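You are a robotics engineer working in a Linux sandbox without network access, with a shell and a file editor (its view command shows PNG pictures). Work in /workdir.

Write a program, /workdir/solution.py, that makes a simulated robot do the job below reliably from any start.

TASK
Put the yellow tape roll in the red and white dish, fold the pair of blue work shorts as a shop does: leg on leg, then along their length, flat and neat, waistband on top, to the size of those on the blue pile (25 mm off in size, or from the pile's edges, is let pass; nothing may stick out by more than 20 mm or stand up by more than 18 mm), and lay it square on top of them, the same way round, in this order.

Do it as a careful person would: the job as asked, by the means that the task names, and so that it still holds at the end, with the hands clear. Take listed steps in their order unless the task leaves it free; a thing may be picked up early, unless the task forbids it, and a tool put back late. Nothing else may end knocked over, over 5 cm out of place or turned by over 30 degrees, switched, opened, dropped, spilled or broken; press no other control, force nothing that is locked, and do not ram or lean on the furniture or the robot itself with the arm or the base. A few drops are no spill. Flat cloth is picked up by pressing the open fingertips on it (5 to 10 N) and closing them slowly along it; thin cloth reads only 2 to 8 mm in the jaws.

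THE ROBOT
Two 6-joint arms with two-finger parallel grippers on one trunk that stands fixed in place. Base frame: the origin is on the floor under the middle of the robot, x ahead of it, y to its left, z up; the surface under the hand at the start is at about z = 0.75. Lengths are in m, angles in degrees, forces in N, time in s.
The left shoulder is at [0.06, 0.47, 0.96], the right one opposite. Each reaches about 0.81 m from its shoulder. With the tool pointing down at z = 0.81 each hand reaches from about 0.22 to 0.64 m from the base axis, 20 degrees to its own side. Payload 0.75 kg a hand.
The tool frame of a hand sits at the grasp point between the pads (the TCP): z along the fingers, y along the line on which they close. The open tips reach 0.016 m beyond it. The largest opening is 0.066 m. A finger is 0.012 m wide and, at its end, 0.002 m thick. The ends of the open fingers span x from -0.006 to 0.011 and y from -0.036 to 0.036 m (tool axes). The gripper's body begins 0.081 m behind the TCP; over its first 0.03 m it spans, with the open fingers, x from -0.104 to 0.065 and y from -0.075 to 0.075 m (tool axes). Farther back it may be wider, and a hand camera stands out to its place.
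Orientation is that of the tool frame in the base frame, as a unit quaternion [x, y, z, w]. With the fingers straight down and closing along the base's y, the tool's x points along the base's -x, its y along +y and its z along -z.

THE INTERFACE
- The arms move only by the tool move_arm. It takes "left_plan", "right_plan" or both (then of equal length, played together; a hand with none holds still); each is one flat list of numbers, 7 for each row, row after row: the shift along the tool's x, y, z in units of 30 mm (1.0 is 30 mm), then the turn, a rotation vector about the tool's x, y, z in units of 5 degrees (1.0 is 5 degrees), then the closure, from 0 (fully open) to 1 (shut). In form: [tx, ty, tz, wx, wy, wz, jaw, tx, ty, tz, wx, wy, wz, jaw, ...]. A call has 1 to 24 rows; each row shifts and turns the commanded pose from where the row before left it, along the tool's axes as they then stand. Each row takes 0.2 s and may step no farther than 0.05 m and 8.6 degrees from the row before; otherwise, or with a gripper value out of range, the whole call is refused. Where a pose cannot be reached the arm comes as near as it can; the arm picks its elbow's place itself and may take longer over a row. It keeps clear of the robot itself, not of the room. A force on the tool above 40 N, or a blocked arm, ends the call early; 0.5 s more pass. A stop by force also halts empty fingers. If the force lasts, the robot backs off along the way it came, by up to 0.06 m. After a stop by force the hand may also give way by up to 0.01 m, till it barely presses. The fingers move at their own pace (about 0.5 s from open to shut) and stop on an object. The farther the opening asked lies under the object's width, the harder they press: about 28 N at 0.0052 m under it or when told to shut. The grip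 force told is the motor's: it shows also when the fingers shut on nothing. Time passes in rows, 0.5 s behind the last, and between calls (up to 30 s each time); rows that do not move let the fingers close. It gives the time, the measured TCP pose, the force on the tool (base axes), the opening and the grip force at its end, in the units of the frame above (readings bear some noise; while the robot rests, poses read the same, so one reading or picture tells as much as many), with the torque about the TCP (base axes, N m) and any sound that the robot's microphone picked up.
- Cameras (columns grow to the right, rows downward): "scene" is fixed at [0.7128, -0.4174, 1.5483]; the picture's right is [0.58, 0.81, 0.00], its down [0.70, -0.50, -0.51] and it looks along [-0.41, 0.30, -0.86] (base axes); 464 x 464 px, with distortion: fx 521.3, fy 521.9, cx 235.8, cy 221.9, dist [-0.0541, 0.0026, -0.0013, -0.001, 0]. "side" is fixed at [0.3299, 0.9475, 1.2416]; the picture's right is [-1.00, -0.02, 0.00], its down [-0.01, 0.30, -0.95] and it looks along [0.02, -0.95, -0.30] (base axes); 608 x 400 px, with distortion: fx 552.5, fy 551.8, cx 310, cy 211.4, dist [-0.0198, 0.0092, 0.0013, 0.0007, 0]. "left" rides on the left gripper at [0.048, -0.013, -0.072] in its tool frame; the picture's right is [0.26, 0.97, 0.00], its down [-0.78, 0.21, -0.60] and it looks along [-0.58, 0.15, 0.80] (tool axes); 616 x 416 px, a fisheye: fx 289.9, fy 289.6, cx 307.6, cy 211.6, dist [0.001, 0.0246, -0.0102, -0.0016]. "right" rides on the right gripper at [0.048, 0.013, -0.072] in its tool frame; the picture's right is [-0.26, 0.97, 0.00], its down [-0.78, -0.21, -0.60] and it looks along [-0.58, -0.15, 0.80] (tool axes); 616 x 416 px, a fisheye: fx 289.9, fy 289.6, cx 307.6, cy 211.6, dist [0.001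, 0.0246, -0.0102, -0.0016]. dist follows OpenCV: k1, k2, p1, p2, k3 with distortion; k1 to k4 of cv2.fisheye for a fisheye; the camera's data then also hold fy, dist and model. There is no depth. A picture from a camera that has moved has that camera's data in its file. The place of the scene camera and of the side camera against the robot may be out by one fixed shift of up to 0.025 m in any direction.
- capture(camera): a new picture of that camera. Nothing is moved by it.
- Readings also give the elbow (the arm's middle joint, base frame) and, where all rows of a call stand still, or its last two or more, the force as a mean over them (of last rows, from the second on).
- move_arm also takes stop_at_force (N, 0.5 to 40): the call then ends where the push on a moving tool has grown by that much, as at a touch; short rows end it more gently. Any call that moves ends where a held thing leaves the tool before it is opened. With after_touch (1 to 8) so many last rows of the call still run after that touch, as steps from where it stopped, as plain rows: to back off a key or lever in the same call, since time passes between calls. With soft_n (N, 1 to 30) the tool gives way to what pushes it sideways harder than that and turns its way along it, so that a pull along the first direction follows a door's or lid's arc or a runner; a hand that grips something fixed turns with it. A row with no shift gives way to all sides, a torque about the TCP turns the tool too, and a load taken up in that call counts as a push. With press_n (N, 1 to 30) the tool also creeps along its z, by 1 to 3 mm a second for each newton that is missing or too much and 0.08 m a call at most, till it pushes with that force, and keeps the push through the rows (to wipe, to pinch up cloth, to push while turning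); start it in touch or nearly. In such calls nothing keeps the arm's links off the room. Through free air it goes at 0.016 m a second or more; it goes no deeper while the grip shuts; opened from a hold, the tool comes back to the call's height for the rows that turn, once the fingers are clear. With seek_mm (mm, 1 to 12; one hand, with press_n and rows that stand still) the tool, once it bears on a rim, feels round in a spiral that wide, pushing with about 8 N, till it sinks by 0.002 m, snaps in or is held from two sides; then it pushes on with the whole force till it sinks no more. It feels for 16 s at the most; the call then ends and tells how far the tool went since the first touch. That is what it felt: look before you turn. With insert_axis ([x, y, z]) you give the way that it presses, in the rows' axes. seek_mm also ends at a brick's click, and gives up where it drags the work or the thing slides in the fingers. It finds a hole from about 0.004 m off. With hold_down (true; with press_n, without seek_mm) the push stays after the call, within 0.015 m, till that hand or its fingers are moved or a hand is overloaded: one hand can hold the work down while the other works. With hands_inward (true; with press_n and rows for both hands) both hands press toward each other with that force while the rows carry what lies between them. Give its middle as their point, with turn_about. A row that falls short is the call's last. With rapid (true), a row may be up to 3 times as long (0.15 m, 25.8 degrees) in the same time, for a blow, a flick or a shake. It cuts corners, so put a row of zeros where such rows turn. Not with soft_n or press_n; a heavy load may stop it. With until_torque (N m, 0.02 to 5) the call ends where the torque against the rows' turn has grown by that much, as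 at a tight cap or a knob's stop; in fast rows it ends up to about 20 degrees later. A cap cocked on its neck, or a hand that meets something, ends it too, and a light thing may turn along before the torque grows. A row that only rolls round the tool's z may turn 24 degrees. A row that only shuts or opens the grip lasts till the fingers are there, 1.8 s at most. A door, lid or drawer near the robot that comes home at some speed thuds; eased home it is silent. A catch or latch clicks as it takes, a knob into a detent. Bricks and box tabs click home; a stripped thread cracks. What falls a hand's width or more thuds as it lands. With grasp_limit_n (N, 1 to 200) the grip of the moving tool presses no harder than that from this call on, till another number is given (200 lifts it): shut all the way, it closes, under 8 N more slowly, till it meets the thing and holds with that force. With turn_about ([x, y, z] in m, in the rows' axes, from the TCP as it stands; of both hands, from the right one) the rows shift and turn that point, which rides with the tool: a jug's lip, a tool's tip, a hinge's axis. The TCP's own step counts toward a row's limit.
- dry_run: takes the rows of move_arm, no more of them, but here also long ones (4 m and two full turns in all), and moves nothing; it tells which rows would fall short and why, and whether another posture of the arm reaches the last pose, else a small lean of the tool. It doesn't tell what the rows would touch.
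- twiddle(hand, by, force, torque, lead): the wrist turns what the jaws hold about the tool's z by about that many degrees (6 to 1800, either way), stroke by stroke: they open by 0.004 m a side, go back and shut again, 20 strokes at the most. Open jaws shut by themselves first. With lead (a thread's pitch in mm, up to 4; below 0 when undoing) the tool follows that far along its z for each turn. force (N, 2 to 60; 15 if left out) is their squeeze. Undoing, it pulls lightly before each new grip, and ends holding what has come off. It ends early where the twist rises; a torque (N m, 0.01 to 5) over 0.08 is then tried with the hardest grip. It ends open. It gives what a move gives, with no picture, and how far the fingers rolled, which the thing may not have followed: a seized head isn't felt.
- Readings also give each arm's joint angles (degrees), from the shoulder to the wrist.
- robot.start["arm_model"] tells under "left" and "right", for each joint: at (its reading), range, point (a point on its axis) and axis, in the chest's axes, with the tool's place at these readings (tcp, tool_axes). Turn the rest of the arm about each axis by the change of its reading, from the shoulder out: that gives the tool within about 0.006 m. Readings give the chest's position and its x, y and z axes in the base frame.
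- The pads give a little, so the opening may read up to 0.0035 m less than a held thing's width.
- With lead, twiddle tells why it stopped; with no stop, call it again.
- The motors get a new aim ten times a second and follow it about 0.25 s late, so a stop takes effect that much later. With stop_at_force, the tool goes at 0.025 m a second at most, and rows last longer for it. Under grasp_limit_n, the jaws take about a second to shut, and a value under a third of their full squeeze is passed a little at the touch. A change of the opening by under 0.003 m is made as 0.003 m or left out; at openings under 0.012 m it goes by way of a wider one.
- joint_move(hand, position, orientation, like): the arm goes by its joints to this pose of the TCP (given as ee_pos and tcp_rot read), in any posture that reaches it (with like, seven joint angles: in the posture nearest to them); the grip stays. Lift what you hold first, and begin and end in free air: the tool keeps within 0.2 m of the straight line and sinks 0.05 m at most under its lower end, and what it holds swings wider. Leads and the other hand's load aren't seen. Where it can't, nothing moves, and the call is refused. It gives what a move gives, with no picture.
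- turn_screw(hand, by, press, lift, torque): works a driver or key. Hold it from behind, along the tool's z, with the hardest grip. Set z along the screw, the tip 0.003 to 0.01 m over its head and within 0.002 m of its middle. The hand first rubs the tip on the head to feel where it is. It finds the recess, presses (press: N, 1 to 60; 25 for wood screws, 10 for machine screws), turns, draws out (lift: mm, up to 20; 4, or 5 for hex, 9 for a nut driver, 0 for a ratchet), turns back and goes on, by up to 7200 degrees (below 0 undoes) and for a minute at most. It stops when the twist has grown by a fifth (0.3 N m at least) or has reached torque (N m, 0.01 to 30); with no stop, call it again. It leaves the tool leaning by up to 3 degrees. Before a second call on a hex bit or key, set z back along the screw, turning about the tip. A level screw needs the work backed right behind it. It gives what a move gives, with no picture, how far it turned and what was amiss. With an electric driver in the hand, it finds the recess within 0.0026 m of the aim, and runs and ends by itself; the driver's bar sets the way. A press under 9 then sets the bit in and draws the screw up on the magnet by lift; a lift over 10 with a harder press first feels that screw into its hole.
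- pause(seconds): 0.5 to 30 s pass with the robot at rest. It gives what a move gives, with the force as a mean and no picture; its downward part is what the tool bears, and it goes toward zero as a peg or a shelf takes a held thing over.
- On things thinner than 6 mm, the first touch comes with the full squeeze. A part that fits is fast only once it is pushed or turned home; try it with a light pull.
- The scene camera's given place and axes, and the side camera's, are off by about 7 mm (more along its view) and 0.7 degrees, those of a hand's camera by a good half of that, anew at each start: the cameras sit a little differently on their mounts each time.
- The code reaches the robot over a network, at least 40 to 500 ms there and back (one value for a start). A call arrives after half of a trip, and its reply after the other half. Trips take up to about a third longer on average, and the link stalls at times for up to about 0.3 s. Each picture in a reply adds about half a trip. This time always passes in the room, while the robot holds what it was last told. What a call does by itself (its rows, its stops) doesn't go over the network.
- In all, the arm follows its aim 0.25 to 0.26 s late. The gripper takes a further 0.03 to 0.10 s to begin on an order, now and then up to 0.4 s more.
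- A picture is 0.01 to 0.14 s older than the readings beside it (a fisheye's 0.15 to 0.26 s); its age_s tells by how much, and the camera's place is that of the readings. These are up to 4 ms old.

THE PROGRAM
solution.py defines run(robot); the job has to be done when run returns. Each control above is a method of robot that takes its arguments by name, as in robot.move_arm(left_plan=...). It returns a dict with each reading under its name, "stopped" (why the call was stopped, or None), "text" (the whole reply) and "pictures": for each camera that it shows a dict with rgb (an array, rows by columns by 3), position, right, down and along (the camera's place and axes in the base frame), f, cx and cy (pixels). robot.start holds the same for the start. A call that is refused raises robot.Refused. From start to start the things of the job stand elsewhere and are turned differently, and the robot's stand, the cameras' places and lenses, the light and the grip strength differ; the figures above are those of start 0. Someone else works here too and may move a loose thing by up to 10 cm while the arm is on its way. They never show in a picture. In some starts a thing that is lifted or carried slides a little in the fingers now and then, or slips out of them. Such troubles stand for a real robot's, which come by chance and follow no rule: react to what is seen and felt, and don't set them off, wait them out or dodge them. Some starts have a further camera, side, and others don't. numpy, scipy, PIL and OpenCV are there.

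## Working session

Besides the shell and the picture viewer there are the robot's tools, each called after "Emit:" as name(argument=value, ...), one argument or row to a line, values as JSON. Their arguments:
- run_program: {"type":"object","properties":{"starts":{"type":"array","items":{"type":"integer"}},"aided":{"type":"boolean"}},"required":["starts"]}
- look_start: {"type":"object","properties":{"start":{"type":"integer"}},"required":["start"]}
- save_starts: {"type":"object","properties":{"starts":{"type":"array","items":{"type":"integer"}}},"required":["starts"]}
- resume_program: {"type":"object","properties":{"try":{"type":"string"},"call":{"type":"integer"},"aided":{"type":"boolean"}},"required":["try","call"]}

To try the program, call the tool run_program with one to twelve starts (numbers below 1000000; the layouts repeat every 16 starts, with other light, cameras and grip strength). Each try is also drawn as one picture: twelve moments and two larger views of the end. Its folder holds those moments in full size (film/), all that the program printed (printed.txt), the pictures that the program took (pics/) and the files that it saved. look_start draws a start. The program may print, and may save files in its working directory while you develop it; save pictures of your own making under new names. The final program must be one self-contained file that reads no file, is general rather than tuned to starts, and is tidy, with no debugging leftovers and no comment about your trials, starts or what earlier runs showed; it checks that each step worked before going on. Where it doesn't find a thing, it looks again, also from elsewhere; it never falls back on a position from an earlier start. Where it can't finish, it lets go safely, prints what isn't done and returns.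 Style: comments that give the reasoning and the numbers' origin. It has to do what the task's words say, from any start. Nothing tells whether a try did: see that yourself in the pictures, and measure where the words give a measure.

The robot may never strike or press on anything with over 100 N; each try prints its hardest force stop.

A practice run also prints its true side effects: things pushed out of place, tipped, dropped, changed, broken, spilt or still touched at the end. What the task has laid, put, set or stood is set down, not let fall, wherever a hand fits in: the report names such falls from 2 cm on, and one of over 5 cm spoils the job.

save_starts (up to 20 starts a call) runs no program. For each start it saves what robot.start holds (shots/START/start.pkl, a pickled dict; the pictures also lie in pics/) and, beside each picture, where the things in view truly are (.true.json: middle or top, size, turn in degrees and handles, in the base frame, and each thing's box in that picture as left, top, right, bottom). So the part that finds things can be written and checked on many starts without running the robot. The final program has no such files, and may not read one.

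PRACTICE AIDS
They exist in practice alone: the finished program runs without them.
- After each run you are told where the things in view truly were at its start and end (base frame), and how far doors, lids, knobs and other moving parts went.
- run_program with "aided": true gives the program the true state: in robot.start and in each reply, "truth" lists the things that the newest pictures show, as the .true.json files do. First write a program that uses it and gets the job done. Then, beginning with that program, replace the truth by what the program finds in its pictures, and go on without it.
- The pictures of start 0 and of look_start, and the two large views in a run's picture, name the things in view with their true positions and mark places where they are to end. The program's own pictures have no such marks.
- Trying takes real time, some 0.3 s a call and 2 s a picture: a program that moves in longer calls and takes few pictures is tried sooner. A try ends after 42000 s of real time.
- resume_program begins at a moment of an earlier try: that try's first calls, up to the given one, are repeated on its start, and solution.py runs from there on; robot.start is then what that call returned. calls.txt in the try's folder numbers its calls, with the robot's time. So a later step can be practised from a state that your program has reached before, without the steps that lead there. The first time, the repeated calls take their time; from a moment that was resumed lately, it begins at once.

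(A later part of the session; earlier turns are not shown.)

```bash
cd /workdir; cat src/b_vision.py
```

```text
# ---------------------------------------------------------------- pictures

# A hull round one finger in the tool's axes, with y counted outward from its pad.
FINGER = np.array([(-0.006, 0, TIP), (0.011, 0, TIP), (-0.006, 0.003, TIP), (0.011, 0.003, TIP),
                   (0.022, 0, -0.05), (-0.028, 0, -0.055), (-0.028, 0.025, -0.05),
                   (0.022, 0.028, -0.035), (0.03, 0.032, -0.075), (-0.028, 0, -0.081)])


class View:
    """One picture. The camera truly stands turned about `pivot` and shifted from where it is told.

    `error` holds that turn (a rotation vector in the base's axes) and the shift, `doubt` the
    standard deviation of each of the six numbers.
    """

    def __init__(self, camera, picture, error, doubt, hand_pose=None, opening=OPEN):
        self.camera = camera
        self.told = np.array(picture['position'], float)
        self.axes = np.array([picture['right'], picture['down'], picture['along']], float)
        self.lens = np.array([[picture['f'], 0, picture['cx']],
                              [0, picture.get('fy', picture['f']), picture['cy']], [0, 0, 1]], float)
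        self.fisheye = picture.get('model') == 'fisheye'
        self.distortion = np.array(picture.get('dist', np.zeros(5)), float)
        self.pivot = self.told if hand_pose is None else hand_pose[0]
        self.error = np.array(error, float)
        self.doubt = np.array(doubt, float)
        self.rgb = cv2.GaussianBlur(np.asarray(picture['rgb'], np.float32), (0, 0), 0.8)
        self.clear = np.ones(self.rgb.shape[:2], np.uint8)
        if hand_pose is not None:
            self.hide_fingers(hand_pose, opening)
        red, green, blue = np.moveaxis(self.rgb, 2, 0)
        # Ratios don't change with the light: the cloth has about +0.15, the wood -0.15 to -0.35
        # and the grey robot about 0. Only the tape has far more green than its red and blue.
        self.blueness = (blue - red) / (blue + red + 12)
        self.yellowness = (2 * green - red - blue) / (red + 10)
        self.cloth = (self.blueness > 0.06) & (blue - red > 7) & (green > red) & (green < 1.05 * blue)

    def hide_fingers(self, hand_pose, opening):
        position, axes = hand_pose
        hidden = np.zeros_like(self.clear)
        share = np.linspace(0, 1, 9)[:, None, None, None]   # the fisheye bends the hull's edges
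        for side in (-1, 1):
            hull = (FINGER + [0, opening / 2, 0]) * [1, side, 1]
            points = (hull[:, None] * share + hull[None] * (1 - share)).reshape(-1, 3)
            pixels = self.pixels(position + points @ axes.T - self.told)
            cv2.fillConvexPoly(hidden, cv2.convexHull(pixels.astype(np.int32)), 1)
        rows, columns = np.indices(hidden.shape)
        in_circle = np.hypot(columns - self.lens[0, 2], rows - self.lens[1, 2]) < 1.03 * self.lens[0, 0]
        self.clear = ((cv2.dilate(hidden, np.ones((17, 17), np.uint8)) == 0) & in_circle).astype(np.uint8)

    def pixels(self, directions):
        """Where directions, in the base's axes as they are told, fall in the picture."""
        x, y, z = np.moveaxis(directions @ self.axes.T, -1, 0)
        k = self.distortion
        if self.fisheye:
            radius = np.hypot(x, y) + 1e-12
            angle = np.minimum(np.arctan2(radius, z), 1.5)
            scale = angle * np.polyval([k[3], k[2], k[1], k[0], 1], angle ** 2) / radius
            x, y = x * scale, y * scale
        else:
            x, y = x / np.maximum(z, 1e-3), y / np.maximum(z, 1e-3)
            r2 = np.minimum(x * x + y * y, 2)
            scale = np.polyval([k[4], k[1], k[0], 1], r2)
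            x, y = (x * scale + 2 * k[2] * x * y + k[3] * (r2 + 2 * x * x),
                    y * scale + k[2] * (r2 + 2 * y * y) + 2 * k[3] * x * y)
        return np.stack([x, y], -1) * np.diag(self.lens)[:2] + self.lens[:2, 2]

    def directions(self, pixels):
        undistort = cv2.fisheye.undistortPoints if self.fisheye else cv2.undistortPoints
        flat = undistort(np.asarray(pixels, float).reshape(-1, 1, 2), self.lens, self.distortion).reshape(-1, 2)
        rays = np.c_[flat, np.ones(len(flat))] @ self.axes
        return rays / np.linalg.norm(rays, axis=1)[:, None]

    def place(self, error):
        turn = rotation(error[:3])
        return self.pivot + turn @ (self.told - self.pivot) + error[3:], turn

    def on_plane(self, directions, height, error):
        centre, turn = self.place(error)
        rays = directions @ turn.T
        return centre[:2] + rays[:, :2] * ((height - centre[2]) / np.minimum(rays[:, 2], -0.05))[:, None]

    def sample(self, image, pixels):
        """Values of an image at pixels (any shape of at least two axes); 0 outside the picture."""
        pixels = np.asarray(pixels, np.float32)
        grid = pixels if pixels.ndim == 3 else pixels[:, None]
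        values = cv2.remap(image.astype(np.float32), grid[..., 0], grid[..., 1], cv2.INTER_LINEAR)
        return values if pixels.ndim == 3 else values[:, 0]

    def plane_pixels(self, xs, ys, height):
        """Where a grid on a level plane (rows along x, columns along y) falls in the picture."""
        centre, turn = self.place(self.error)
        x, y = np.meshgrid(xs, ys, indexing='ij')
        return self.pixels((np.stack([x, y, np.full_like(x, height)], -1) - centre) @ turn)

    def edges(self):
        """Directions to where cloth borders on wood, and to points just inside those."""
        mask = cv2.morphologyEx(self.cloth.astype(np.uint8), cv2.MORPH_OPEN, np.ones((3, 3), np.uint8))
        contours, _ = cv2.findContours(mask, cv2.RETR_LIST, cv2.CHAIN_APPROX_NONE)
        border = [contour[::3, 0] for contour in contours if len(contour) > 60]
        if not border:
            return np.zeros((0, 3)), np.zeros((0, 3))
        border = np.concatenate(border).astype(np.float32)
        soft = cv2.GaussianBlur(mask.astype(np.float32), (0, 0), 2.5)
        out = -np.c_[self.sample(cv2.Sobel(soft, -1, 1, 0), border), self.sample(cv2.Sobel(soft, -1, 0, 1), border)]
        out /= np.linalg.norm(out, axis=1)[:, None] + 1e-6
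        # Wood is warmer and brighter in red than the cloth, even in its shadow; the arms are darker.
        red_out, red_in = (self.sample(self.rgb[..., 0], border + step * out) for step in (6, -3))
        wood = (self.sample(self.blueness, border + 6 * out) < -0.07) & (red_out > np.maximum(60, 1.05 * red_in))
        seen = np.minimum(self.sample(self.clear, border), self.sample(self.clear, border + 7 * out)) > 0.99
        edge = self.directions(border + 0.5 * out)
        # Rays flatter than 20 degrees are too coarse, and they reach the room beyond the table.
        keep = wood & seen & (edge[:, 2] < -0.34)
        return edge[keep], self.directions(border - 2 * out)[keep]


def mount_error(view, hand_pose, opening):
    """How far a hand's camera sits from its told place, in the tool's axes; None if that isn't clear.

    It is up to 8 mm off, and the two fingertips are marks at known places that show it.
    """
    position, axes = hand_pose
    rows, columns = np.indices(view.clear.shape)
    pixels, light = np.stack([columns, rows], -1), view.rgb.max(2)
    corners, found = [], []
    for side in (-1, 1):
        # The fingertip's corner on the camera's side, and a point farther up the finger.
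        corners.append(position + axes @ [0.008, side * (opening / 2 + 0.001), TIP] - view.told)
        tip, shank = view.pixels(corners[-1] + np.array([(0, 0, 0), (-0.005, side * 0.0125, -0.03)]) @ axes.T)
        near = np.linalg.norm(pixels - tip, axis=2) < 32
        finger = np.percentile(light[np.linalg.norm(pixels - shank, axis=2) < 20], 70)
        dark = near & (light < finger + 0.35 * (np.percentile(light[near], 75) - finger))
        count, labels, sizes, _ = cv2.connectedComponentsWithStats(dark.astype(np.uint8))
        if count < 2:
            return None
        points = pixels[labels == 1 + sizes[1:, cv2.CC_STAT_AREA].argmax()]
        ahead = points @ (tip - shank) / np.linalg.norm(tip - shank)
        found.append(points[ahead > ahead.max() - 1.5].mean(0))
    fit = least_squares(lambda shift: np.ravel(view.pixels(corners - axes @ shift) - found), np.zeros(3), x_scale=0.001)
    return fit.x if np.abs(fit.fun).max() < 2.5 and np.abs(fit.x).max() < 0.012 else None


class Border:
    """The cloth's edge points of one view, for fitting a shape to them."""

    def __init__(self, view, shape):
        self.view = view
        self.rays, inside = view.edges()
        bottom, top = shape.heights
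        points = view.on_plane(self.rays, bottom, view.error)
        # A step in the picture is drawn out along the line of sight; undoing that gives the normal.
        sight = points - view.place(view.error)[0][:2]
        distance = np.linalg.norm(sight, axis=1)[:, None] + 1e-9
        step = points - view.on_plane(inside, bottom, view.error)
        step -= sight / distance * ((step * sight / distance).sum(1) * (1 - self.rays[:, 2] ** 2))[:, None]
        self.normals = step / (np.linalg.norm(step, axis=1)[:, None] + 1e-9)
        # Against the table a near side shows its foot and a far side its top.
        self.heights = np.where((self.normals * sight).sum(1) < 0, bottom, top)
        # Cloth lies within some 2 mm of its outline, and a pixel covers more from far and flat.
        self.noise = 0.002 + 0.003 * (view.told[2] - TABLE) / self.rays[:, 2] ** 2

    def points(self, error=None):
        return self.view.on_plane(self.rays, self.heights, self.view.error if error is None else error)


def search_shape(views, shape, guess, reach, swing):
    """The frame within `reach` and `swing` of the guess at which most edge points lie on the shape."""
    borders = [Border(view, shape) for view in views]
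    points = np.concatenate([border.points() for border in borders])
    normals = np.concatenate([border.normals for border in borders])
    middle = shape.corners.mean(0)
    size = np.linalg.norm(shape.corners - middle, axis=1).max()
    centre = guess.to_base(middle)
    near = np.flatnonzero(np.linalg.norm(points - centre, axis=1) < size + 1.5 * reach)
    near = near[::max(1, len(near) // 120)]
    step = reach / 5
    best_score, best = 0.0, guess
    if not len(near):
        return best
    shifts = step * np.stack(np.meshgrid(range(-5, 6), range(-5, 6)), -1).reshape(-1, 2)
    for angle in guess.angle + np.linspace(-swing, swing, 9):
        own = turned(points[near] - centre - shifts[:, None], -angle) + middle
        _, distance = shape.nearest(own.reshape(-1, 2), np.tile(turned(normals[near], -angle), (len(shifts), 1)))
        scores = np.maximum(0, 1 - distance.reshape(len(shifts), -1) / (1.5 * step)).sum(1)
        if scores.max() > best_score:
            best_score = scores.max()
            best = Frame(centre + shifts[scores.argmax()] - turned(middle, angle), angle)
    return best


def fit_shape(views, shape, guess, slack=(0.05, 20.0), first=0.03):
    """Fit the shape's frame and each view's error to the edge points; give the frame and the length seen.

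    A known flat shape fixes a camera's tilt and its place against the shape, and two cameras a
    known way apart fix the heading too. `slack` is how far the frame may be from the guess, and
    `first` how far off the outline a point may be and still count at the beginning.
    """
    borders = [Border(view, shape) for view in views]
    prior = np.concatenate([guess.origin, [guess.angle]] + [view.error for view in views])
    doubt = np.concatenate([[slack[0], slack[0], slack[1]]] + [view.doubt for view in views])
    x = prior.copy()

    def own_points(x, i):
        return Frame(x, x[2]).to_own(borders[i].points(x[3 + 6 * i:9 + 6 * i]))

    for scale in np.geomspace(first, 0.004, 16):
        matrix, vector = np.eye(len(x)), (prior - x) / doubt
        for i, border in enumerate(borders):
            points = own_points(x, i)
            side, distance = shape.nearest(points, turned(border.normals, -x[2]))
            normals = shape.normals[side]
            miss = ((points - shape.corners[side]) * normals).sum(1)
            # Neighbouring points err together, so four of them count as one.
            weight = 0.25 / border.noise ** 2 / (1 + (distance / np.maximum(scale, border.noise)) ** 2) ** 3
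            slopes = np.zeros((len(points), len(x)))
            for j in [0, 1, 2, *range(3 + 6 * i, 9 + 6 * i)]:
                nudged = x.copy()
                nudged[j] += 1e-3 * doubt[j]
                slopes[:, j] = ((own_points(nudged, i) - points) * normals).sum(1) / 1e-3
            matrix += slopes.T @ (slopes * weight[:, None])
            vector -= slopes.T @ (weight * miss)
        x += np.linalg.solve(matrix, vector) * doubt
    left_in_doubt = np.sqrt(np.diag(np.linalg.inv(matrix))) * doubt
    matched = []
    for i, (view, border) in enumerate(zip(views, borders)):
        view.error, view.doubt = x[3 + 6 * i:9 + 6 * i], left_in_doubt[3 + 6 * i:9 + 6 * i]
        points = own_points(x, i)
        matched.append(points[shape.nearest(points, turned(border.normals, -x[2]))[1] < 0.012])
    return Frame(x, x[2]), shape.coverage(np.concatenate(matched))


def find_circle(view, height, steps, near, reach, hidden=False):
    """The middle of a round thing within `reach` of `near`, or None.

    Each step is an image, two radii and the least by which the image is higher at the first radius
    than at the second. All have to hold on most of the 24 spokes that are in sight.
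    """
    cell, margin = 0.002, 40
    span = np.arange(-int(reach / cell) - margin, int(reach / cell) + margin + 1) * cell
    pixels = view.plane_pixels(near[0] + span, near[1] + span, height)
    seen = view.sample(np.where(hidden, 0, view.clear), pixels) > 0.99

    def on_spokes(array, radius):
        starts = [np.round(radius * unit(angle) / cell).astype(int) + margin for angle in range(0, 360, 15)]
        size = len(span) - 2 * margin
        return np.array([array[row:row + size, column:column + size] for row, column in starts])

    valid, agreeing, score = True, True, 0
    for image, high, low, least in steps:
        flat = cv2.GaussianBlur(view.sample(image, pixels), (0, 0), 0.8)
        contrast = (on_spokes(flat, high) - on_spokes(flat, low)) / least
        valid = valid & on_spokes(seen, high) & on_spokes(seen, low)
        agreeing = agreeing & (contrast > 1)
        score = score + np.clip(contrast, -1, 8)
    count, agreeing = valid.sum(0), (agreeing & valid).sum(0)
    score = (score * valid).sum(0) / np.sqrt(np.maximum(count, 1)) * (agreeing >= np.maximum(7, 0.6 * count))
    if score.max() <= 0:
        return None
    row, column = np.unravel_index(score.argmax(), score.shape)
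    return np.array([near[0] + span[row + margin], near[1] + span[column + margin]])


def find_tape(view, near, reach):
    """A yellow ring, less yellow both inside and outside."""
    inner, outer = TAPE_RADII
    steps = [(view.yellowness, inner + 0.004, inner - 0.004, 0.04), (view.yellowness, outer - 0.004, outer + 0.005, 0.04)]
    return find_circle(view, TABLE + TAPE_HEIGHT + 0.003, steps, near, reach)


def find_dish(view, near, reach):
    """A disc that is whiter than the wood round it, inside a thin red rim. The roll may hide part of it."""
    red, green, _ = np.moveaxis(view.rgb, 2, 0)
    redness = (red - green) / (red + green + 12)
    white = np.where(view.cloth | (view.rgb.sum(2) < 200), -0.3, view.blueness)
    steps = [(white, DISH_RADIUS - 0.011, DISH_RADIUS + 0.005, 0.03), (redness, DISH_RADIUS, DISH_RADIUS - 0.008, 0.012)]
    roll = cv2.dilate((view.yellowness > 0.15).astype(np.uint8), np.ones((7, 7), np.uint8)) > 0
    return find_circle(view, DISH_RIM, steps, near, reach, roll)
```

```bash
cd /workdir; cat src/d_tape.py src/e_fold.py
```

```text
# ---------------------------------------------------------------- looking round

PILE_VIEW = (np.array([0.38, 0.56, 1.13]), tool(-90))


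def survey(arms, left, right):
    """Find the spread shorts from both sides, and by them each camera's error."""
    guess = Frame((0.26, 0), 0)   # anywhere in front of the robot, the hem nearer than the waistband
    for closer in (1.0, 0.7, 0.5):
        arms.move({'left': [(left * [1, closer, 1], tool(-90))], 'right': [(right * [1, closer, 1], tool(90))]},
                  openings=dict.fromkeys(HANDS, OPEN))
        views = [arms.look(hand) for hand in HANDS]
        shorts, seen = fit_shape(views, SHORTS, search_shape(views, SHORTS, guess, 0.15, 24), first=0.05)
        if seen > 1.1:   # half of the outline
            break
    else:
        raise Failed('the shorts are not to be seen lying spread out')
    scene = arms.look('scene')
    if fit_shape([scene], SHORTS, shorts, slack=(0.001, 0.1))[1] > 0.6:
        views.append(scene)
    for view in views:
        arms.learn(view)
    return shorts


def find_pile(arms):
    """The pile stands beside the shorts, where only the left hand gets."""
    for aside in ((0, 0, 0), (0.08, 0, 0), (0, -0.12, 0)):
        arms.move({'left': [(PILE_VIEW[0] + aside, PILE_VIEW[1])]}, openings={'left': OPEN})
        views = [arms.look('left')]
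        pile, seen = fit_shape(views, PILE, search_shape(views, PILE, Frame((0.28, 0.66), 0), 0.15, 24))
        if seen > 0.45:
            return pile
    raise Failed('the pile is not to be seen')


# ---------------------------------------------------------------- the tape roll

TAPE_GRIP = TABLE + 0.006
TAPE_OPENING = 0.042   # puts one finger in the middle of the hole


def over(place, height):
    """The right hand's pose with its fingertips at that height, astride the far wall of a roll there.

    The roll is only 4 mm narrower than the open jaws, so it is taken by its wall. The jaws close
    along x, which keeps them off the shorts beside it.
    """
    point = xyz(np.add(place, (np.mean(TAPE_RADII), 0)), height)
    return tips_at(point, reaching('right', point + TIP * UP, tool(90))[1])


def locate(arms, finder, name, near, reach):
    """Look for a thing from here, then with the fixed camera, then from higher up and from aside."""
    place = finder(arms.look('right'), near, reach)
    if place is None:
        place = finder(arms.look('scene'), near, reach)
    for aside in ((0, -0.04), (-0.06, -0.1), (0.08, 0.04)):
        if place is None:
            spot = np.maximum(np.add(near, aside), (0.27, -0.52))
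            arms.move({'right': [raised(arms.pose('right'), 0.02), over(spot, 0.97)]})
            place = finder(arms.look('right'), near, max(reach, 0.25))
    if place is None:
        raise Failed(f'the {name} is not to be seen')
    return place


def holds_tape(arms):
    return 0.008 < arms.width('right') < 0.02   # the wall is 14 mm thick


def pick_tape(arms, tape):
    """Come down on the roll, looking again each time, since it may be moved meanwhile."""
    hover = TABLE + 0.05
    for height in (hover + 0.05, hover, hover, hover, hover):
        arms.move({'right': [over(tape, height)]}, openings={'right': TAPE_OPENING})
        tape = locate(arms, find_tape, 'tape roll', tape, 0.13)
        if np.linalg.norm(over(tape, hover)[0] - arms.place('right')) < 0.016:
            break
    arms.move({'right': [over(tape, TABLE + 0.032)]})
    arms.settle({'right': over(tape, TABLE + 0.032)}, 0.003)
    grasp = over(tape, TAPE_GRIP)
    arms.move({'right': [grasp]}, touching=True, stop_at_force=15)
    if arms.place('right')[2] > grasp[0][2] + 0.009:   # a finger has come down on the roll
        return False
    arms.shut(['right'])
    return holds_tape(arms)


def set_tape_down(arms, dish):
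    """Carry the roll just over the dish's rim and set it on the dish's floor."""
    under_tips = arms.place('right')[2] - TIP - TABLE
    height = DISH_RIM + 0.013 + under_tips
    arms.move({'right': [raised(arms.pose('right'), DISH_RIM + 0.013 - TABLE)]}, speed=0.12)
    for _ in range(4):
        if not holds_tape(arms):
            return
        arms.move({'right': [over(dish, height)]}, speed=0.15)
        dish = locate(arms, find_dish, 'dish', dish, 0.13)
        if np.linalg.norm(over(dish, height)[0] - arms.place('right')) < 0.025:
            break
    floor = DISH_FLOOR + under_tips
    arms.move({'right': [over(dish, height), over(dish, floor + 0.013)]}, speed=0.12)
    arms.move({'right': [over(dish, floor - 0.002)]}, touching=True, stop_at_force=10)
    arms.grip({'right': 0.026})   # any wider, and the outer finger would push the dish


def put_tape_in_dish(arms):
    middle = np.array([0.42, -0.38])   # of the free part of the table to the right of the shorts
    arms.move({'right': [over(middle - (0.02, 0.04), 1.0)]})
    tape = locate(arms, find_tape, 'tape roll', middle, 0.3)
    dish = locate(arms, find_dish, 'dish', middle, 0.3)
    for _ in range(5):
        if pick_tape(arms, tape):
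            set_tape_down(arms, dish)
        arms.move({'right': [raised(arms.pose('right'), 0.06), over(dish + (0.04, -0.03), 0.96)]},
                  openings={'right': max(arms.opening['right'], 0.026)})
        dish = locate(arms, find_dish, 'dish', dish, 0.15)
        tape = locate(arms, find_tape, 'tape roll', dish, 0.35)
        if np.linalg.norm(tape - dish) < DISH_RADIUS - TAPE_RADII[1]:
            return
    raise Failed('the tape roll did not get into the dish')

# ---------------------------------------------------------------- leg on leg
# The left leg goes onto the right one, which gives the pile's way round. Cloth stays flat where it
# is pulled and rucks where it is pushed, so the shorts are first drawn round by their left side
# till both hands can reach the right side, where that has to be laid.

CLOTH = TABLE + 0.002
HEM_OPENING = 0.046
HEM_FINGER = np.array([0.016, -0.008])   # the outer finger's place in the hem's corner
HEM_CLOSING = -65                        # and the heading from it to the inner finger
SCOOP_LEAN, SCOOP_TOWARD = 42, -57
NECK_GOAL = np.array([0.41, 0.32])
SWEEP_RISE = 0.008
FACING = {'left': -90, 'right': 90}      # jaws along the seam, turned so that no wrist meets its stop


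def holds_cloth(arms, hands, least=0.0008):
    return all(arms.width(hand) > least for hand in hands)


def find_corner(arms, hand, shape, guess, viewpoint):
    """Measure a corner from close by with the hand that is to take it."""
    for height in (0.0, 0.05, 0.1):
        position, axes = viewpoint(guess)
        arms.move({hand: [reaching(hand, position + height * UP, axes)]}, openings={hand: OPEN})
        views = [arms.look(hand)]
        corner, seen = fit_shape(views, shape, search_shape(views, shape, guess, 0.04, 20), first=0.015)
        if seen > 0.6 * shape.lengths.sum():
            return corner
    raise Failed('a corner of the shorts is not to be seen')


def draw_hem_in(arms, shorts):
    """Slide the left hem toward the middle, into the right hand's reach; say where its corner may be."""
    way = [tips_at(shorts.at(u, v, CLOTH), tool(shorts.angle + yaw))
           for u, v, yaw in ((0.049, 0.242, -90), (0.056, 0.137, -80), (0.081, 0.037, -68))]
    arms.approach({'left': way[0]}, 0.053)
    arms.touch({'left': way[0]}, 4)
    arms.move({'left': way[1:]}, speed=0.12, press_n=4)
    arms.move({'left': [raised(way[-1], 0.1)]})
    return Frame(shorts.to_base((-0.003, 0.095)), shorts.angle + 25)


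def scoop_pose(corner, inside):
    """The hand leaning sideways, its lower fingertip on the table `inside` of the waist's side."""
    toward = corner.angle + SCOOP_TOWARD
    return tips_at(corner.at(-0.026, -inside, TABLE), tool(toward + 90, SCOOP_LEAN, toward), OPEN / 2 + 0.001)


def take_waist(arms, corner):
    """Slide one finger under the waist's corner; a pinch would leave a lasting crease in the band.

    Gives the place of the grip in the shorts' frame.
    """
    for attempt in range(3):
        corner = find_corner(arms, 'left', WAIST_CORNER, corner, lambda at: raised(scoop_pose(at, -0.03), 0.09))
        start, end = scoop_pose(corner, -0.018), scoop_pose(corner, 0.028)
        push = dict(insert_axis=(-UP @ start[1]).tolist())
        arms.move({'left': [raised(start, 0.016)]})
        arms.touch({'left': start}, 3 + attempt, **push)
        # Friction on the table holds the soft arm back by some 15 mm.
        arms.move({'left': [scoop_pose(corner, 0.028 + 0.015)]}, speed=0.05, press_n=3 + attempt, **push)
        inside = 0.028 + (corner.to_own(end[0][:2]) - corner.to_own(arms.place('left')[:2]))[1]
        arms.move({'left': [(arms.place('left'), end[1])]}, openings={'left': 0.0}, touching=True)
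        arms.shut(['left'])
        if holds_cloth(arms, ['left']):
            return np.array([LENGTH - 0.026, WAIST - inside + 0.004])
        arms.move({'left': [raised(start, 0.03)]}, openings={'left': OPEN})
    raise Failed('the waist would not be picked up')


def hem_pose(corner):
    point = corner.at(*HEM_FINGER + HEM_OPENING / 2 * unit(HEM_CLOSING), CLOTH)
    yaw = corner.angle + HEM_CLOSING + 90
    # It leans only about the line on which the jaws close, so that both fingers bear alike.
    return tips_at(point, reaching('right', point + TIP * UP, tool(yaw), yaw)[1])


def take_hem(arms, corner):
    """Pinch the hem's corner; give the place of the grip in the shorts' frame."""
    for attempt in range(3):
        corner = find_corner(arms, 'right', HEM_CORNER, corner, lambda at: raised(hem_pose(at), 0.1))
        arms.pinch({'right': hem_pose(corner)}, HEM_OPENING, 7 + attempt, 2)
        if holds_cloth(arms, ['right']):
            # The leg hangs from where the inner finger came down.
            return (0, HEM) + HEM_FINGER + HEM_OPENING * unit(HEM_CLOSING)
        arms.grip({'right': HEM_OPENING})
    raise Failed('the hem would not be picked up')


def flap_point(shorts, grip, angle, tautness=1.0, base=0.77):
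    """Where a grip on the left half is when that stands at an angle from the table."""
    across, height = tautness * grip[1] * unit(angle)
    return shorts.at(grip[0], across, base + height)


def draw_round(arms, shorts, grips):
    """Lift the left half and draw the waist to the left; the right half swings after it. Give its frame."""
    neck = shorts.to_base((LENGTH, 0))
    hem_yaw = heading_of(-arms.pose('right')[1][:, 0])
    ways = {'left': [raised(arms.pose('left'), 0.03)],
            'right': [reaching('right', xyz(arms.place('right'), 0.86), tool(hem_yaw))]}
    for share in (0.1, 0.25, 0.5, 0.75, 1.0):
        step = share * (NECK_GOAL - neck)
        # The right half trails from the neck along a line 29 degrees off the middle seam.
        angle = trailing(shorts.angle + 29, step, 0.42) - 29
        moved = Frame(neck + step - LENGTH * unit(angle), angle)
        toward = angle + SCOOP_TOWARD - 18 * share
        ways['left'].append((flap_point(moved, grips['left'], 32), tool(toward + 90, SCOOP_LEAN - 22 * share, toward)))
        ways['right'].append(reaching('right', flap_point(moved, grips['right'], 60 + 25 * share, 0.95),
                                      tool(hem_yaw + 15 * share)))
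    arms.move(ways, speed=0.16)
    if not holds_cloth(arms, HANDS):
        raise Failed('the shorts slipped out of the fingers')
    found, seen = fit_shape([arms.look('scene')], LOWER_HALF, moved, slack=(0.03, 5))
    return found if seen > 0.25 else moved


def lay_flap(arms, shorts, grips):
    """Take the left half over the middle seam, a little slack, and lay it on the right one."""
    ways = {hand: [] for hand in HANDS}
    for angle, tautness, base in ((95, 0.9, 0.77), (130, 0.88, 0.77), (160, 0.93, 0.77), (180, 1.0, 0.79)):
        left, right = (flap_point(shorts, grips[hand], angle, tautness, base) for hand in HANDS)
        # The waist's edge has to end up pointing outward, so that hand leans back as far as it can.
        leans = [tool(shorts.angle, lean, shorts.angle + 90) for lean in range(min(25, angle - 90), -1, -1)]
        upright = reaching('left', left, tool(shorts.angle))[1]
        ways['left'].append((left, next((axes for axes in leans if in_reach('left', left, axes)), upright)))
        ways['right'].append(reaching('right', right, tool(shorts.angle - (90 + HEM_CLOSING) * (angle / 90 - 1))))
    arms.move(ways, speed=0.16)
    arms.settle({hand: ways[hand][-1] for hand in HANDS}, 0.007)
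    arms.grip({'left': 0.026, 'right': HEM_OPENING})
    clear = left + xyz(0.045 * unit(shorts.angle - 90), 0.004)
    arms.move({'left': [reaching('left', clear + height * UP, tool(shorts.angle)) for height in (0, 0.07)],
               'right': [raised(ways['right'][-1], height) for height in (0.03, 0.07)]}, speed=0.15)


def stroke_outward(arms, shorts, stations):
    """Brush outward just over the cloth; that unrolls an edge which stayed turned up, and drags nothing."""
    def pose(hand, inside, height):
        u = stations[hand]
        return reaching(hand, shorts.at(u, inside - np.interp(u, *SIDE.T), height), tool(shorts.angle + FACING[hand]))

    starts = {hand: pose(hand, 0.15, CLOTH + TIP + 0.003) for hand in stations}
    arms.approach(starts, 0.04)
    arms.touch(starts, 2)
    heights = {hand: arms.place(hand)[2] + SWEEP_RISE for hand in stations}
    for inside in (0.15, 0.115, 0.075, 0.035, -0.005):
        arms.move({hand: [pose(hand, inside, heights[hand])] for hand in stations}, speed=0.12)
    arms.move({hand: [pose(hand, 0.015, heights[hand] + 0.06)] for hand in stations})


def find_strip(arms, guess):
    for height in (1.05, 1.12):
        arms.move({hand: [reaching(hand, guess.at(u, v, height), tool(guess.angle + FACING[hand]))]
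                   for hand, u, v in (('left', 0.36, -0.03), ('right', 0.04, -0.26))}, openings=dict.fromkeys(HANDS, OPEN))
        views = [arms.look(camera) for camera in HANDS + ('scene',)]
        strip, seen = fit_shape(views, STRIP, search_shape(views, STRIP, guess, 0.06, 10))
        if seen > 0.7:
            return strip
    raise Failed('the legs do not lie on each other')


def fold_leg_on_leg(arms, shorts):
    hem_corner = draw_hem_in(arms, shorts)
    # The slide draws the waist's corner some 20 mm toward the hem.
    grips = {'left': take_waist(arms, Frame(shorts.to_base((LENGTH - 0.02, WAIST)), shorts.angle + 5)),
             'right': take_hem(arms, hem_corner)}
    shorts = draw_round(arms, shorts, grips)
    lay_flap(arms, shorts, grips)
    stroke_outward(arms, shorts, {'left': 0.31, 'right': 0.05})
    pile = find_pile(arms)
    stroke_outward(arms, shorts, {'right': 0.17})
    return find_strip(arms, shorts), pile


# ---------------------------------------------------------------- along their length
# Both hands pinch the line of the fold and lift it till both ends hang. Laid down backward, the
# legs go under and the waistband lies on top.

FOLD_GRIPS = {'left': -0.04, 'right': -0.25}   # v of each grip
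FOUR_SHEETS = 0.0055                           # doubled in the jaws they read 6 mm or more, two of them under 5
LAID = Frame((0.42, 0.27), -45)                # as near to the pile as the right hand can lay it
LAY_DOWN = ((0.27, 1.04), (0.22, 0.99), (0.15, 0.94), (0.025, 0.815), (0.0, 0.795))   # u and z of the grips


def fold_axes(hand, angle):
    """The jaws across the fold. The hands face each other and lean apart, which leaves 40 mm between them."""
    return tool(angle + FACING[hand], 12)


def fold_poses(frame, u, height):
    return {hand: reaching(hand, frame.at(u, v, height), fold_axes(hand, frame.angle)) for hand, v in FOLD_GRIPS.items()}


def pinch_fold(arms, strip):
    poses = {hand: tips_at(strip.at(CROSS, v, CLOTH + 0.003), fold_axes(hand, strip.angle))
             for hand, v in FOLD_GRIPS.items()}
    for force in (8, 10, 12):
        arms.pinch(poses, OPEN, force, 3)
        poses = {hand: pose for hand, pose in poses.items() if not holds_cloth(arms, [hand], FOUR_SHEETS)}
        if not poses:
            return
        if force < 12:
            arms.grip(dict.fromkeys(poses, OPEN))
    if not holds_cloth(arms, HANDS):
        raise Failed('the shorts would not be pinched for the second fold')


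def fold_along_length(arms, strip):
    """Ends with the left hand still holding the corner where the two folds meet."""
    pinch_fold(arms, strip)
    top = LAY_DOWN[0][1]
    lifted, hung = strip.to_base((CROSS + 0.09, 0)), LAID.to_base((LAY_DOWN[0][0], 0))
    stages = [fold_poses(strip, CROSS + 0.04, 0.92)]
    stages += [fold_poses(Frame(lifted + share * (hung - lifted), strip.angle + share * (LAID.angle - strip.angle)), 0, top)
               for share in np.linspace(0, 1, 5)]
    arms.move({hand: [stage[hand] for stage in stages] for hand in HANDS}, speed=0.18)
    stages = [fold_poses(LAID, u, height) for u, height in LAY_DOWN[1:]]
    arms.move({hand: [stage[hand] for stage in stages] for hand in HANDS}, speed=0.16)
    if not holds_cloth(arms, HANDS):
        raise Failed('the shorts slipped out of the fingers')
    arms.grip({'right': 0.033})
    arms.move({'right': [fold_poses(LAID, u, height)['right'] for u, height in ((-0.01, 0.835), (0.03, 0.93))]})
```

```bash
cd /workdir; cat src/f_pile.py dev/g2.py dev/hook.py dev/mock.py; cat tmp/tg.py
```

```text
# ---------------------------------------------------------------- onto the pile
# Only the left hand gets to the pile. Hanging from one hand the shorts would fall into pleats, so
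# they are drawn there by their lifted corner and steered like a trailer, while the right hand watches.

TOW_POINT = np.array([0.028, FOLD_GRIPS['left']])   # the pinch holds the first 28 mm upright
TOW_AXIS = 134       # from the middle of the cloth's friction to that point
TOW_LENGTH = 0.234   # from that point to where a sideways pull turns the cloth about
TOW_HEIGHT = 0.83
WATCHING = (np.array([0.37, -0.06, 1.08]), tool(88, 15))


def tow_plan(grip, angle, pile):
    """Places of the grip, and the shorts' headings there, on a way that ends square on the pile.

    The point that they turn about runs along their axis, so its way is a curve between two headings.
    Of many such curves the best ends square and never has the hand pull much across the axis.
    """
    share = np.linspace(0, 1, 41)[:, None]
    middle = FOLDED[:-1].mean(0)
    start = grip - TOW_LENGTH * unit(angle + TOW_AXIS)
    best_cost, best = np.inf, None
    for askew in np.arange(-20, 20.1, 1):
        final = pile.angle + askew + TOW_AXIS
        end = pile.to_base(middle + turned(TOW_POINT - middle, askew)) - TOW_LENGTH * unit(final)
        for out, home in np.linalg.norm(end - start) * np.mgrid[0.2:0.6:0.1, 0.2:0.6:0.1].reshape(2, -1).T:
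            legs = [out * unit(angle + TOW_AXIS), None, home * unit(final)]
            legs[1] = end - start - legs[0] - legs[2]
            # A cubic Bezier curve and its direction.
            rear = start + (1 - (1 - share) ** 3) * legs[0] + (3 - 2 * share) * share ** 2 * legs[1] + share ** 3 * legs[2]
            axes = heading_of(((1 - share) ** 2 * legs[0] + 2 * share * (1 - share) * legs[1] + share ** 2 * legs[2]).T)
            places = rear + TOW_LENGTH * unit(axes).T
            across = np.abs(wrap(heading_of(np.diff(places, axis=0).T) - axes[1:])).max()
            cost = (askew / 2) ** 2 + (across / 58) ** 12
            if cost < best_cost:
                best_cost, best = cost, (places, wrap(axes - TOW_AXIS))
    return best


def tow_pose(place, angle, height):
    return reaching('left', xyz(place, height), tool(angle - 90))


def watch_tow(arms, angle):
    """The shorts' heading as the right camera shows it, or the reckoned one if too little is seen."""
    guess = Frame(arms.place('left')[:2] - turned(TOW_POINT, angle), angle)
    found, seen = fit_shape([arms.look('right')], TRAILING_SIDES, guess, slack=(0.012, 12), first=0.04)
    return found.angle if seen > 0.2 else angle


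def draw_onto_pile(arms, pile):
    arms.move({'left': [tow_pose(arms.place('left'), LAID.angle, TOW_HEIGHT)], 'right': [WATCHING]},
              openings={'right': OPEN})
    view = arms.look('right')
    if fit_shape([view], PILE, pile, slack=(0.003, 0.5))[1] > 0.3:
        arms.learn(view)
    angle, remaining = LAID.angle, np.inf
    while remaining > 0:
        angle = watch_tow(arms, angle)
        places, angles = tow_plan(arms.place('left')[:2], angle, pile)
        run = np.r_[0, np.cumsum(np.linalg.norm(np.diff(places, axis=0), axis=1))]
        # Nearer than 0.12 m to the end, the shorts' edges can't be told from the pile's.
        stretch = run[-1] if run[-1] < 0.2 else min(0.16, run[-1] - 0.12)
        marks = np.linspace(0, stretch, int(stretch / 0.024) + 2)[1:]
        places, angles = np.c_[[np.interp(marks, run, values) for values in places.T]].T, np.interp(marks, run, angles)
        arms.move({'left': [tow_pose(*step, TOW_HEIGHT) for step in zip(places, angles)]}, speed=0.15)
        if not holds_cloth(arms, ['left']):
            raise Failed('the shorts slipped out of the fingers')
        angle, remaining = angles[-1], run[-1] - stretch
    down = tow_pose(places[-1], angle, PILE_TOP + 0.04)
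    arms.move({'left': [down]}, speed=0.1)
    arms.settle({'left': down})
    arms.grip({'left': 0.033})
    arms.move({'left': [tow_pose(places[-1] + back * unit(angle), angle, height)
                        for back, height in ((-0.01, PILE_TOP + 0.085), (0.03, PILE_TOP + 0.18))]})


def pat(arms, pile, u, v, force):
    pose = tips_at(pile.at(u, v, PILE_TOP + 0.012), tool(pile.angle))
    arms.approach({'left': pose}, OPEN)
    arms.touch({'left': pose}, force)
    arms.move({'left': [raised(pose, 0.06)]})

def _after(name, tag, *cams):
    fn = globals()[name]
    def wrapped(arms, *a, **k):
        r = fn(arms, *a, **k); dbg('==', name, *([r] if isinstance(r, np.ndarray) else [])); snap(arms, tag, *cams); return r
    globals()[name] = wrapped
_after('take_hem', 'gripped', 'left', 'right')
_after('lay_flap', 'released', 'scene')
_after('fold_along_length', 'fold2', 'scene', 'side')
_after('draw_onto_pile', 'placed', 'right')
def _body(robot):
    global LAID, TOW_HEIGHT
    arms = Arms(robot); k = _layout()
    LAID = (Frame((0.49, 0.30), -58), Frame((0.42, 0.27), -40), Frame((0.33, 0.30), -18))[k % 3]
    TOW_HEIGHT = (0.825, 0.855)[k // 3 % 2]
    dbg('variant', LAID.origin, LAID.angle, TOW_HEIGHT)
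    survey(arms, PILE_VIEW[0], np.array([0.38, -0.36, 1.1]))
    find_pile(arms)
    put_tape_in_dish(arms)
    shorts = survey(arms, np.array([0.40, 0.22, 1.1]), np.array([0.40, -0.22, 1.1]))
    dbg('mounts', {h: np.round(np.array(m) * 1000, 1).tolist() for h, m in arms.mounts.items()})
    strip, pile = fold_leg_on_leg(arms, shorts)
    fold_along_length(arms, strip)
    draw_onto_pile(arms, pile)
    arms.move({'left': [(pile.at(0.14, -0.08, 1.05), tool(-90))]}, openings={'left': OPEN}); snap(arms, 'above', 'left')
    for v in (-0.06, -0.225):
        pat(arms, pile, 0.016, v, 8)
        snap(arms, 'pat', 'right')
    arms.move({'left': [(pile.at(0.16, -0.15, 1.08), tool(0))]}); snap(arms, 'end', 'left', 'right')
run = _wrap_run(_body)

# ================================================================ practice only
import pickle as _pickle, inspect as _inspect, time as _time, traceback as _tb
np.set_printoptions(precision=3, suppress=True, linewidth=200)
_LOG = []; _T = {}; _T0 = _time.time(); _ARMS = []
def dbg(*a):
    with open('dbg.txt', 'a') as f: print(*a, file=f)
_LOW = ('send', 'move', 'settle', 'grip', 'shut', 'press', 'look', 'move_arm', 'capture', 'pause', '_where', 'wrapped', '<listcomp>', '<dictcomp>', '<genexpr>', 'snap')
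def _where():
    f = _inspect.currentframe(); names = []
    while f is not None and f.f_code.co_name in _LOW: names.append(f.f_code.co_name); f = f.f_back
    return '%s:%d' % (f.f_code.co_name, f.f_lineno), names[-1]
class _Proxy:
    def __init__(s, robot): s.r = robot; s.start = robot.start; s.Refused = robot.Refused; s.last = robot.start; s.n = 0; s.tag = None; s.note(robot.start)
    def note(s, r):
        for o in r.get('truth', []):
            if o['name'].startswith('folded') and o['centre'][2] < 0.766: continue
            _T[o['name']] = o
    def move_arm(s, **kw):
        r = s.last = s.r.move_arm(**kw); s.n += 1; w, how = _where()
        opts = {k: v for k, v in kw.items() if not k.endswith('_plan')}
        _LOG.append(('move ' + w, {k: v for k, v in r.items() if k != 'text'}, opts))
        for h in HANDS:
            if h + '_plan' in kw:
                p = np.array(r[h + '_ee_pos']); d = np.round((p - _ARMS[-1].aim[h][0]) * 1000).astype(int) if _ARMS else ''
                dbg('%3d t=%.1f(%d) %s %s %s n=%d p=%s d=%s F=%s w=%.4f g=%.0f %s %s' % (s.n, r['t'], _time.time() - _T0, w, how, h[0].upper(), len(kw[h + '_plan']) // 7, p, d, np.round(r[h + '_contact_force']).astype(int), r[h + '_gripper_width'], r[h + '_grip_force'], ' '.join('%s=%s' % (k, np.round(v, 2)) for k, v in opts.items()), ('STOP ' + str(r['stopped'])) if r['stopped'] else ''))
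        return r
    def pause(s, **kw): s.n += 1; s.last = s.r.pause(**kw); return s.last
    def capture(s, camera):
        r = s.r.capture(camera=camera); s.n += 1; s.note(r); tag = s.tag or _where()[0]
        r = dict(r, state={k: v for k, v in s.last.items() if k not in ('pictures', 'text')})
        if _ARMS: r['twist'] = _ARMS[-1].twist(camera, _ARMS[-1].place(camera)) if camera in HANDS else _ARMS[-1].scene_error
        _LOG.append(('cap %s %s' % (camera, tag), r))
        o = [o for o in r.get('truth', []) if o['name'] == 'pair of blue work shorts']
        dbg('%3d cap %s %s' % (s.n, camera, tag), *(('corners', o[0]['own_corners'], 'top', o[0]['top_z'], 'neck', o[0].get('neck')) if o else ()))
        return r
def snap(arms, tag, *cams):
    arms.robot.tag = tag
    for c in cams:
        try: arms.robot.capture(camera=c)
        except arms.robot.Refused: pass
    arms.robot.tag = None
_init = Arms.__init__
def _new_init(self, robot): _init(self, robot); _ARMS.append(self)
Arms.__init__ = _new_init
_fit = fit_shape
def fit_shape(views, shape, guess, *a, **k):
    f, seen = _fit(views, shape, guess, *a, **k)
    name = ([n for n, v in globals().items() if v is shape] + ['?'])[0]
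    dbg('    fit', name, 'guess', guess.origin, '%.1f' % guess.angle, '->', f.origin, '%.1f' % f.angle, 'seen %.2f' % seen, *['%s w=%s dp=%s' % (v.camera, np.round(np.degrees(v.error[:3]), 1), np.round(v.error[3:] * 1000)) for v in views])
    return f, seen
def _finder(fn, name):
    def wrapped(view, *a, **k):
        p = fn(view, *a, **k); t = _T.get(name)
        dbg('    find', name, view.camera, p, '' if p is None or t is None else 'err %s' % np.round((p - t['centre'][:2]) * 1000))
        return p
    return wrapped
find_tape = _finder(find_tape, 'yellow tape roll'); find_dish = _finder(find_dish, 'red and white dish')
_TAPES = [(0.468,-0.373),(0.492,-0.317),(0.426,-0.334),(0.533,-0.314),(0.529,-0.353),(0.545,-0.309),(0.515,-0.305),(0.46,-0.39),(0.447,-0.381),(0.459,-0.309),(0.472,-0.365),(0.499,-0.321),(0.495,-0.333),(0.482,-0.406),(0.553,-0.302),(0.499,-0.348)]
def _layout():
    o = _T.get('yellow tape roll')
    return 0 if o is None else int(np.argmin([np.hypot(o['centre'][0] - x, o['centre'][1] - y) for x, y in _TAPES]))
def _wrap_run(body):
    def run(robot):
        p = _Proxy(robot)
        try: body(p)
        except Exception: dbg(_tb.format_exc()); print(_tb.format_exc()[-300:])
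        finally: _pickle.dump(_LOG, open('log.pkl', 'wb'))
    return run
"""kinematic stand-in: catches exceptions, refused rows, unreachable poses and body clashes before a slow try"""
import sys, pickle, json, os, importlib.util, numpy as np
from scipy.spatial.transform import Rotation as Rot
SH = {'left': np.array([0.06, 0.47, 0.96]), 'right': np.array([0.06, -0.47, 0.96])}
def joints(h, p, R):
    w = p - 0.2 * R[:, 2] - SH[h]; d = np.linalg.norm(w); az = np.arctan2(w[1], w[0]); r = np.hypot(w[0], w[1])
    if d > 0.605: return d, None
    a = np.arccos(np.clip((0.306**2 + d * d - 0.09) / (2 * 0.306 * d), -1, 1)); el = np.arctan2(w[2], r) + a
    e = 0.306 * np.array([np.cos(el) * np.cos(az), np.cos(el) * np.sin(az), np.sin(el)])
    f = (w - e) / 0.3; side = np.array([-np.sin(az), np.cos(az), 0]); z = R[:, 2]
    pitch = np.degrees(np.arccos(np.clip(f @ z, -1, 1))); ax = np.cross(f, z); ax /= np.linalg.norm(ax) + 1e-9
    r4 = np.degrees(np.arctan2(np.cross(side, ax) @ f, side @ ax)); r6 = np.degrees(np.arctan2(np.cross(ax, R[:, 1]) @ z, ax @ R[:, 1]))
    return d, (np.degrees(az), 90 - np.degrees(el), r4, pitch, r6)
BODY = np.array([[x, y, z] for x, ys, z in ((-0.104, 0.02, -0.081), (-0.02, 0.075, -0.081), (0.03, 0.075, -0.081), (0.065, 0.04, -0.081), (0.065, 0.04, -0.11), (0.03, 0.075, -0.11), (-0.03, 0.075, -0.11), (0.03, 0.04, -0.2), (-0.03, 0.04, -0.2)) for y in (-ys, ys)])
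PILES = [(0.358,0.531,-88),(0.389,0.516,-90),(0.372,0.513,-86),(0.395,0.512,-87),(0.386,0.521,-89),(0.364,0.53,-84),(0.373,0.54,-89),(0.353,0.547,-89),(0.421,0.521,-91),(0.49,0.539,-89),(0.463,0.52,-90),(0.454,0.536,-94)]
W = {}; SKIP = ('send', 'path', 'go', 'go2', 'fix', 'still', 'press', 'pinch', 'move', 'settle', 'grip', 'shut', 'move_arm')
class Refused(Exception): pass
class Mock:
    Refused = Refused
    def __init__(s, k):
        s.start = pickle.load(open(f'/workdir/shots/{k}/start.pkl', 'rb')); s.r = {a: b for a, b in s.start.items() if a not in ('pictures', 'arm_model')}
        T = {}
        for f in sorted(os.listdir(f'/workdir/shots/{k}/pics')):
            if f.endswith('true.json'):
                for o in json.load(open(f'/workdir/shots/{k}/pics/' + f))['things']: T[o['name']] = o
        s.T = list(T.values()); s.start['truth'] = s.T; s.n = 0; s.k = k; s.tape = np.array(T['yellow tape roll']['centre'][:2]); s.dish = np.array(T['red and white dish']['centre'][:2])
        s.P = {h: (np.array(s.r[h + '_ee_pos']), Rot.from_quat(s.r[h + '_tcp_rot']).as_matrix()) for h in SH}
    def move_arm(s, left_plan=None, right_plan=None, **kw):
        s.n += 1; plans = {h: np.array(p).reshape(-1, 7) for h, p in (('left', left_plan), ('right', right_plan)) if p is not None}
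        ns = {len(p) for p in plans.values()}; assert len(ns) == 1 and 1 <= max(ns) <= 24, ns
        warn = {}
        for i in range(max(ns)):
            for h, rows in plans.items():
                row = rows[i]; p, R = s.P[h]; k = 3 if kw.get('rapid') else 1
                assert np.linalg.norm(row[:3]) * 0.03 <= 0.05 * k and 0 <= row[6] <= 1, row
                assert np.linalg.norm(row[3:6]) * 5 <= (24 if np.abs(row[:5]).max() < 1e-9 else 8.6 * k), row
                p = p + R @ row[:3] * 0.03; R = R @ Rot.from_rotvec(np.radians(row[3:6] * 5)).as_matrix(); s.P[h] = (p, R)
                d, q = joints(h, p, R)
                if d > 0.597: warn[h + ' reach'] = max(warn.get(h + ' reach', 0), round(d, 3))
                if q and q[3] > 124: warn[h + ' pitch'] = round(q[3])
                if q and q[3] < 8: warn[h + ' singular'] = round(q[3])
                if q and abs(q[4]) > 168: warn[h + ' roll'] = round(q[4])
                B = p + BODY @ R.T
                if ((B[:, 0] < 0.185) & (B[:, 2] < 0.838)).any() or (p[0] < 0.19 and p[2] < 0.85): warn[h + ' platform'] = np.round(p, 3)
                if (B[:, 2] < 0.765).any(): warn[h + ' table'] = np.round(p, 3)
                st_ = [f.name for f in __import__('traceback').extract_stack()]
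                s.r[h + '_gripper_width'] = max(0.066 * (1 - row[6]), 0.013 if 'put_tape_in_dish' in st_ else 0.006); s.r[h + '_grip_force'] = 28 if row[6] > 0.95 else 0
                if 'set_tape_down' in st_ and row[6] < 0.9: s.tape = s.dish
            Bs = [s.P[h][0] + BODY @ s.P[h][1].T for h in SH]
            dd = np.linalg.norm(Bs[0][:, None] - Bs[1][None], axis=2).min()
            if dd < 0.05: warn['hands'] = round(dd, 3)
            s.r['t'] += 0.2
        s.r['t'] += 0.7
        st = [f for f in __import__('traceback').extract_stack() if 'solution' in f.filename and f.name not in SKIP]
        for k, v in warn.items(): W.setdefault(('%s:%d' % (st[-1].name, st[-1].lineno), k), {})[s.k] = v
        for h in SH: s.r[h + '_ee_pos'] = np.round(s.P[h][0], 4).tolist(); s.r[h + '_tcp_rot'] = Rot.from_matrix(s.P[h][1]).as_quat().tolist()
        return dict(s.r, pictures={})
    def pause(s, seconds): s.r['t'] += seconds; return dict(s.r)
    def capture(s, camera):
        s.n += 1
        if camera not in s.start['pictures']: raise Refused()
        if os.environ.get('HOOK'): exec(open(os.environ['HOOK']).read(), {'s': s, 'np': np})
        return dict(truth=s.T, pictures={camera: s.start['pictures'][camera]}, stopped=None)
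if __name__ == '__main__':
    os.makedirs('/tmp/mock', exist_ok=True); os.chdir('/tmp/mock')
    sp = importlib.util.spec_from_file_location('solution', '/workdir/solution.py'); m = importlib.util.module_from_spec(sp); sp.loader.exec_module(m)
    for k in sys.argv[1:]:
        r = Mock(int(k))
        m.mount_error = lambda *a: None; m.find_tape = lambda *a, **k: r.tape; m.find_dish = lambda *a, **k: r.dish
        def search(views, shape, guess, *a):
            if shape is m.SHORTS: return m.Frame((0.223, 0.02), 0)
            if shape is m.PILE:
                cx, cy, yaw = PILES[int(k) % 12]; return m.Frame(np.array([cx, cy]) + m.turned([-0.139, 0.1585], yaw + 90), yaw + 90)
            return guess
        m.search_shape = search; m.fit_shape = lambda views, shape, guess, *a, **k: (guess, 2.0)
        if os.environ.get('PATCH'): exec(open(os.environ['PATCH']).read())
        m.run(r); print(k, round(r.r['t']), end='s; ')
    print()
    for k, v in W.items(): print(*k, 'starts', list(v), 'e.g.', str(list(v.values())[0]))
# usage: tg.py out cols scale run starts cam tag [tag..]   montage of captures by tag from log.pkl
import sys,glob,cv2,pickle,numpy as np
sys.path.insert(0,'tmp')
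from mont import mont
out,cols,scale,run,starts,cams=sys.argv[1:7]; tags=sys.argv[7:]
ims=[]
for s in (range(16) if starts=='all' else starts.split(',')):
    g=sorted(glob.glob(f'runs/{int(run):03d}_start{s}'))
    if not g: continue
    try: L=pickle.load(open(g[0]+'/log.pkl','rb'))
    except Exception as e: print(s,e); continue
    for tag in tags:
      for cam in cams.split(','):
        hit=[e for e in L if e[0]==f'cap {cam} {tag}']
        if not hit: continue
        im=cv2.cvtColor(np.asarray(hit[-1][1]['pictures'][cam]['rgb']),cv2.COLOR_RGB2BGR).copy()
        cv2.putText(im,f'{s} {tag}',(5,25),0,0.8,(0,255,255),2); ims.append(im)
mont(ims,int(cols),out,float(scale))
```

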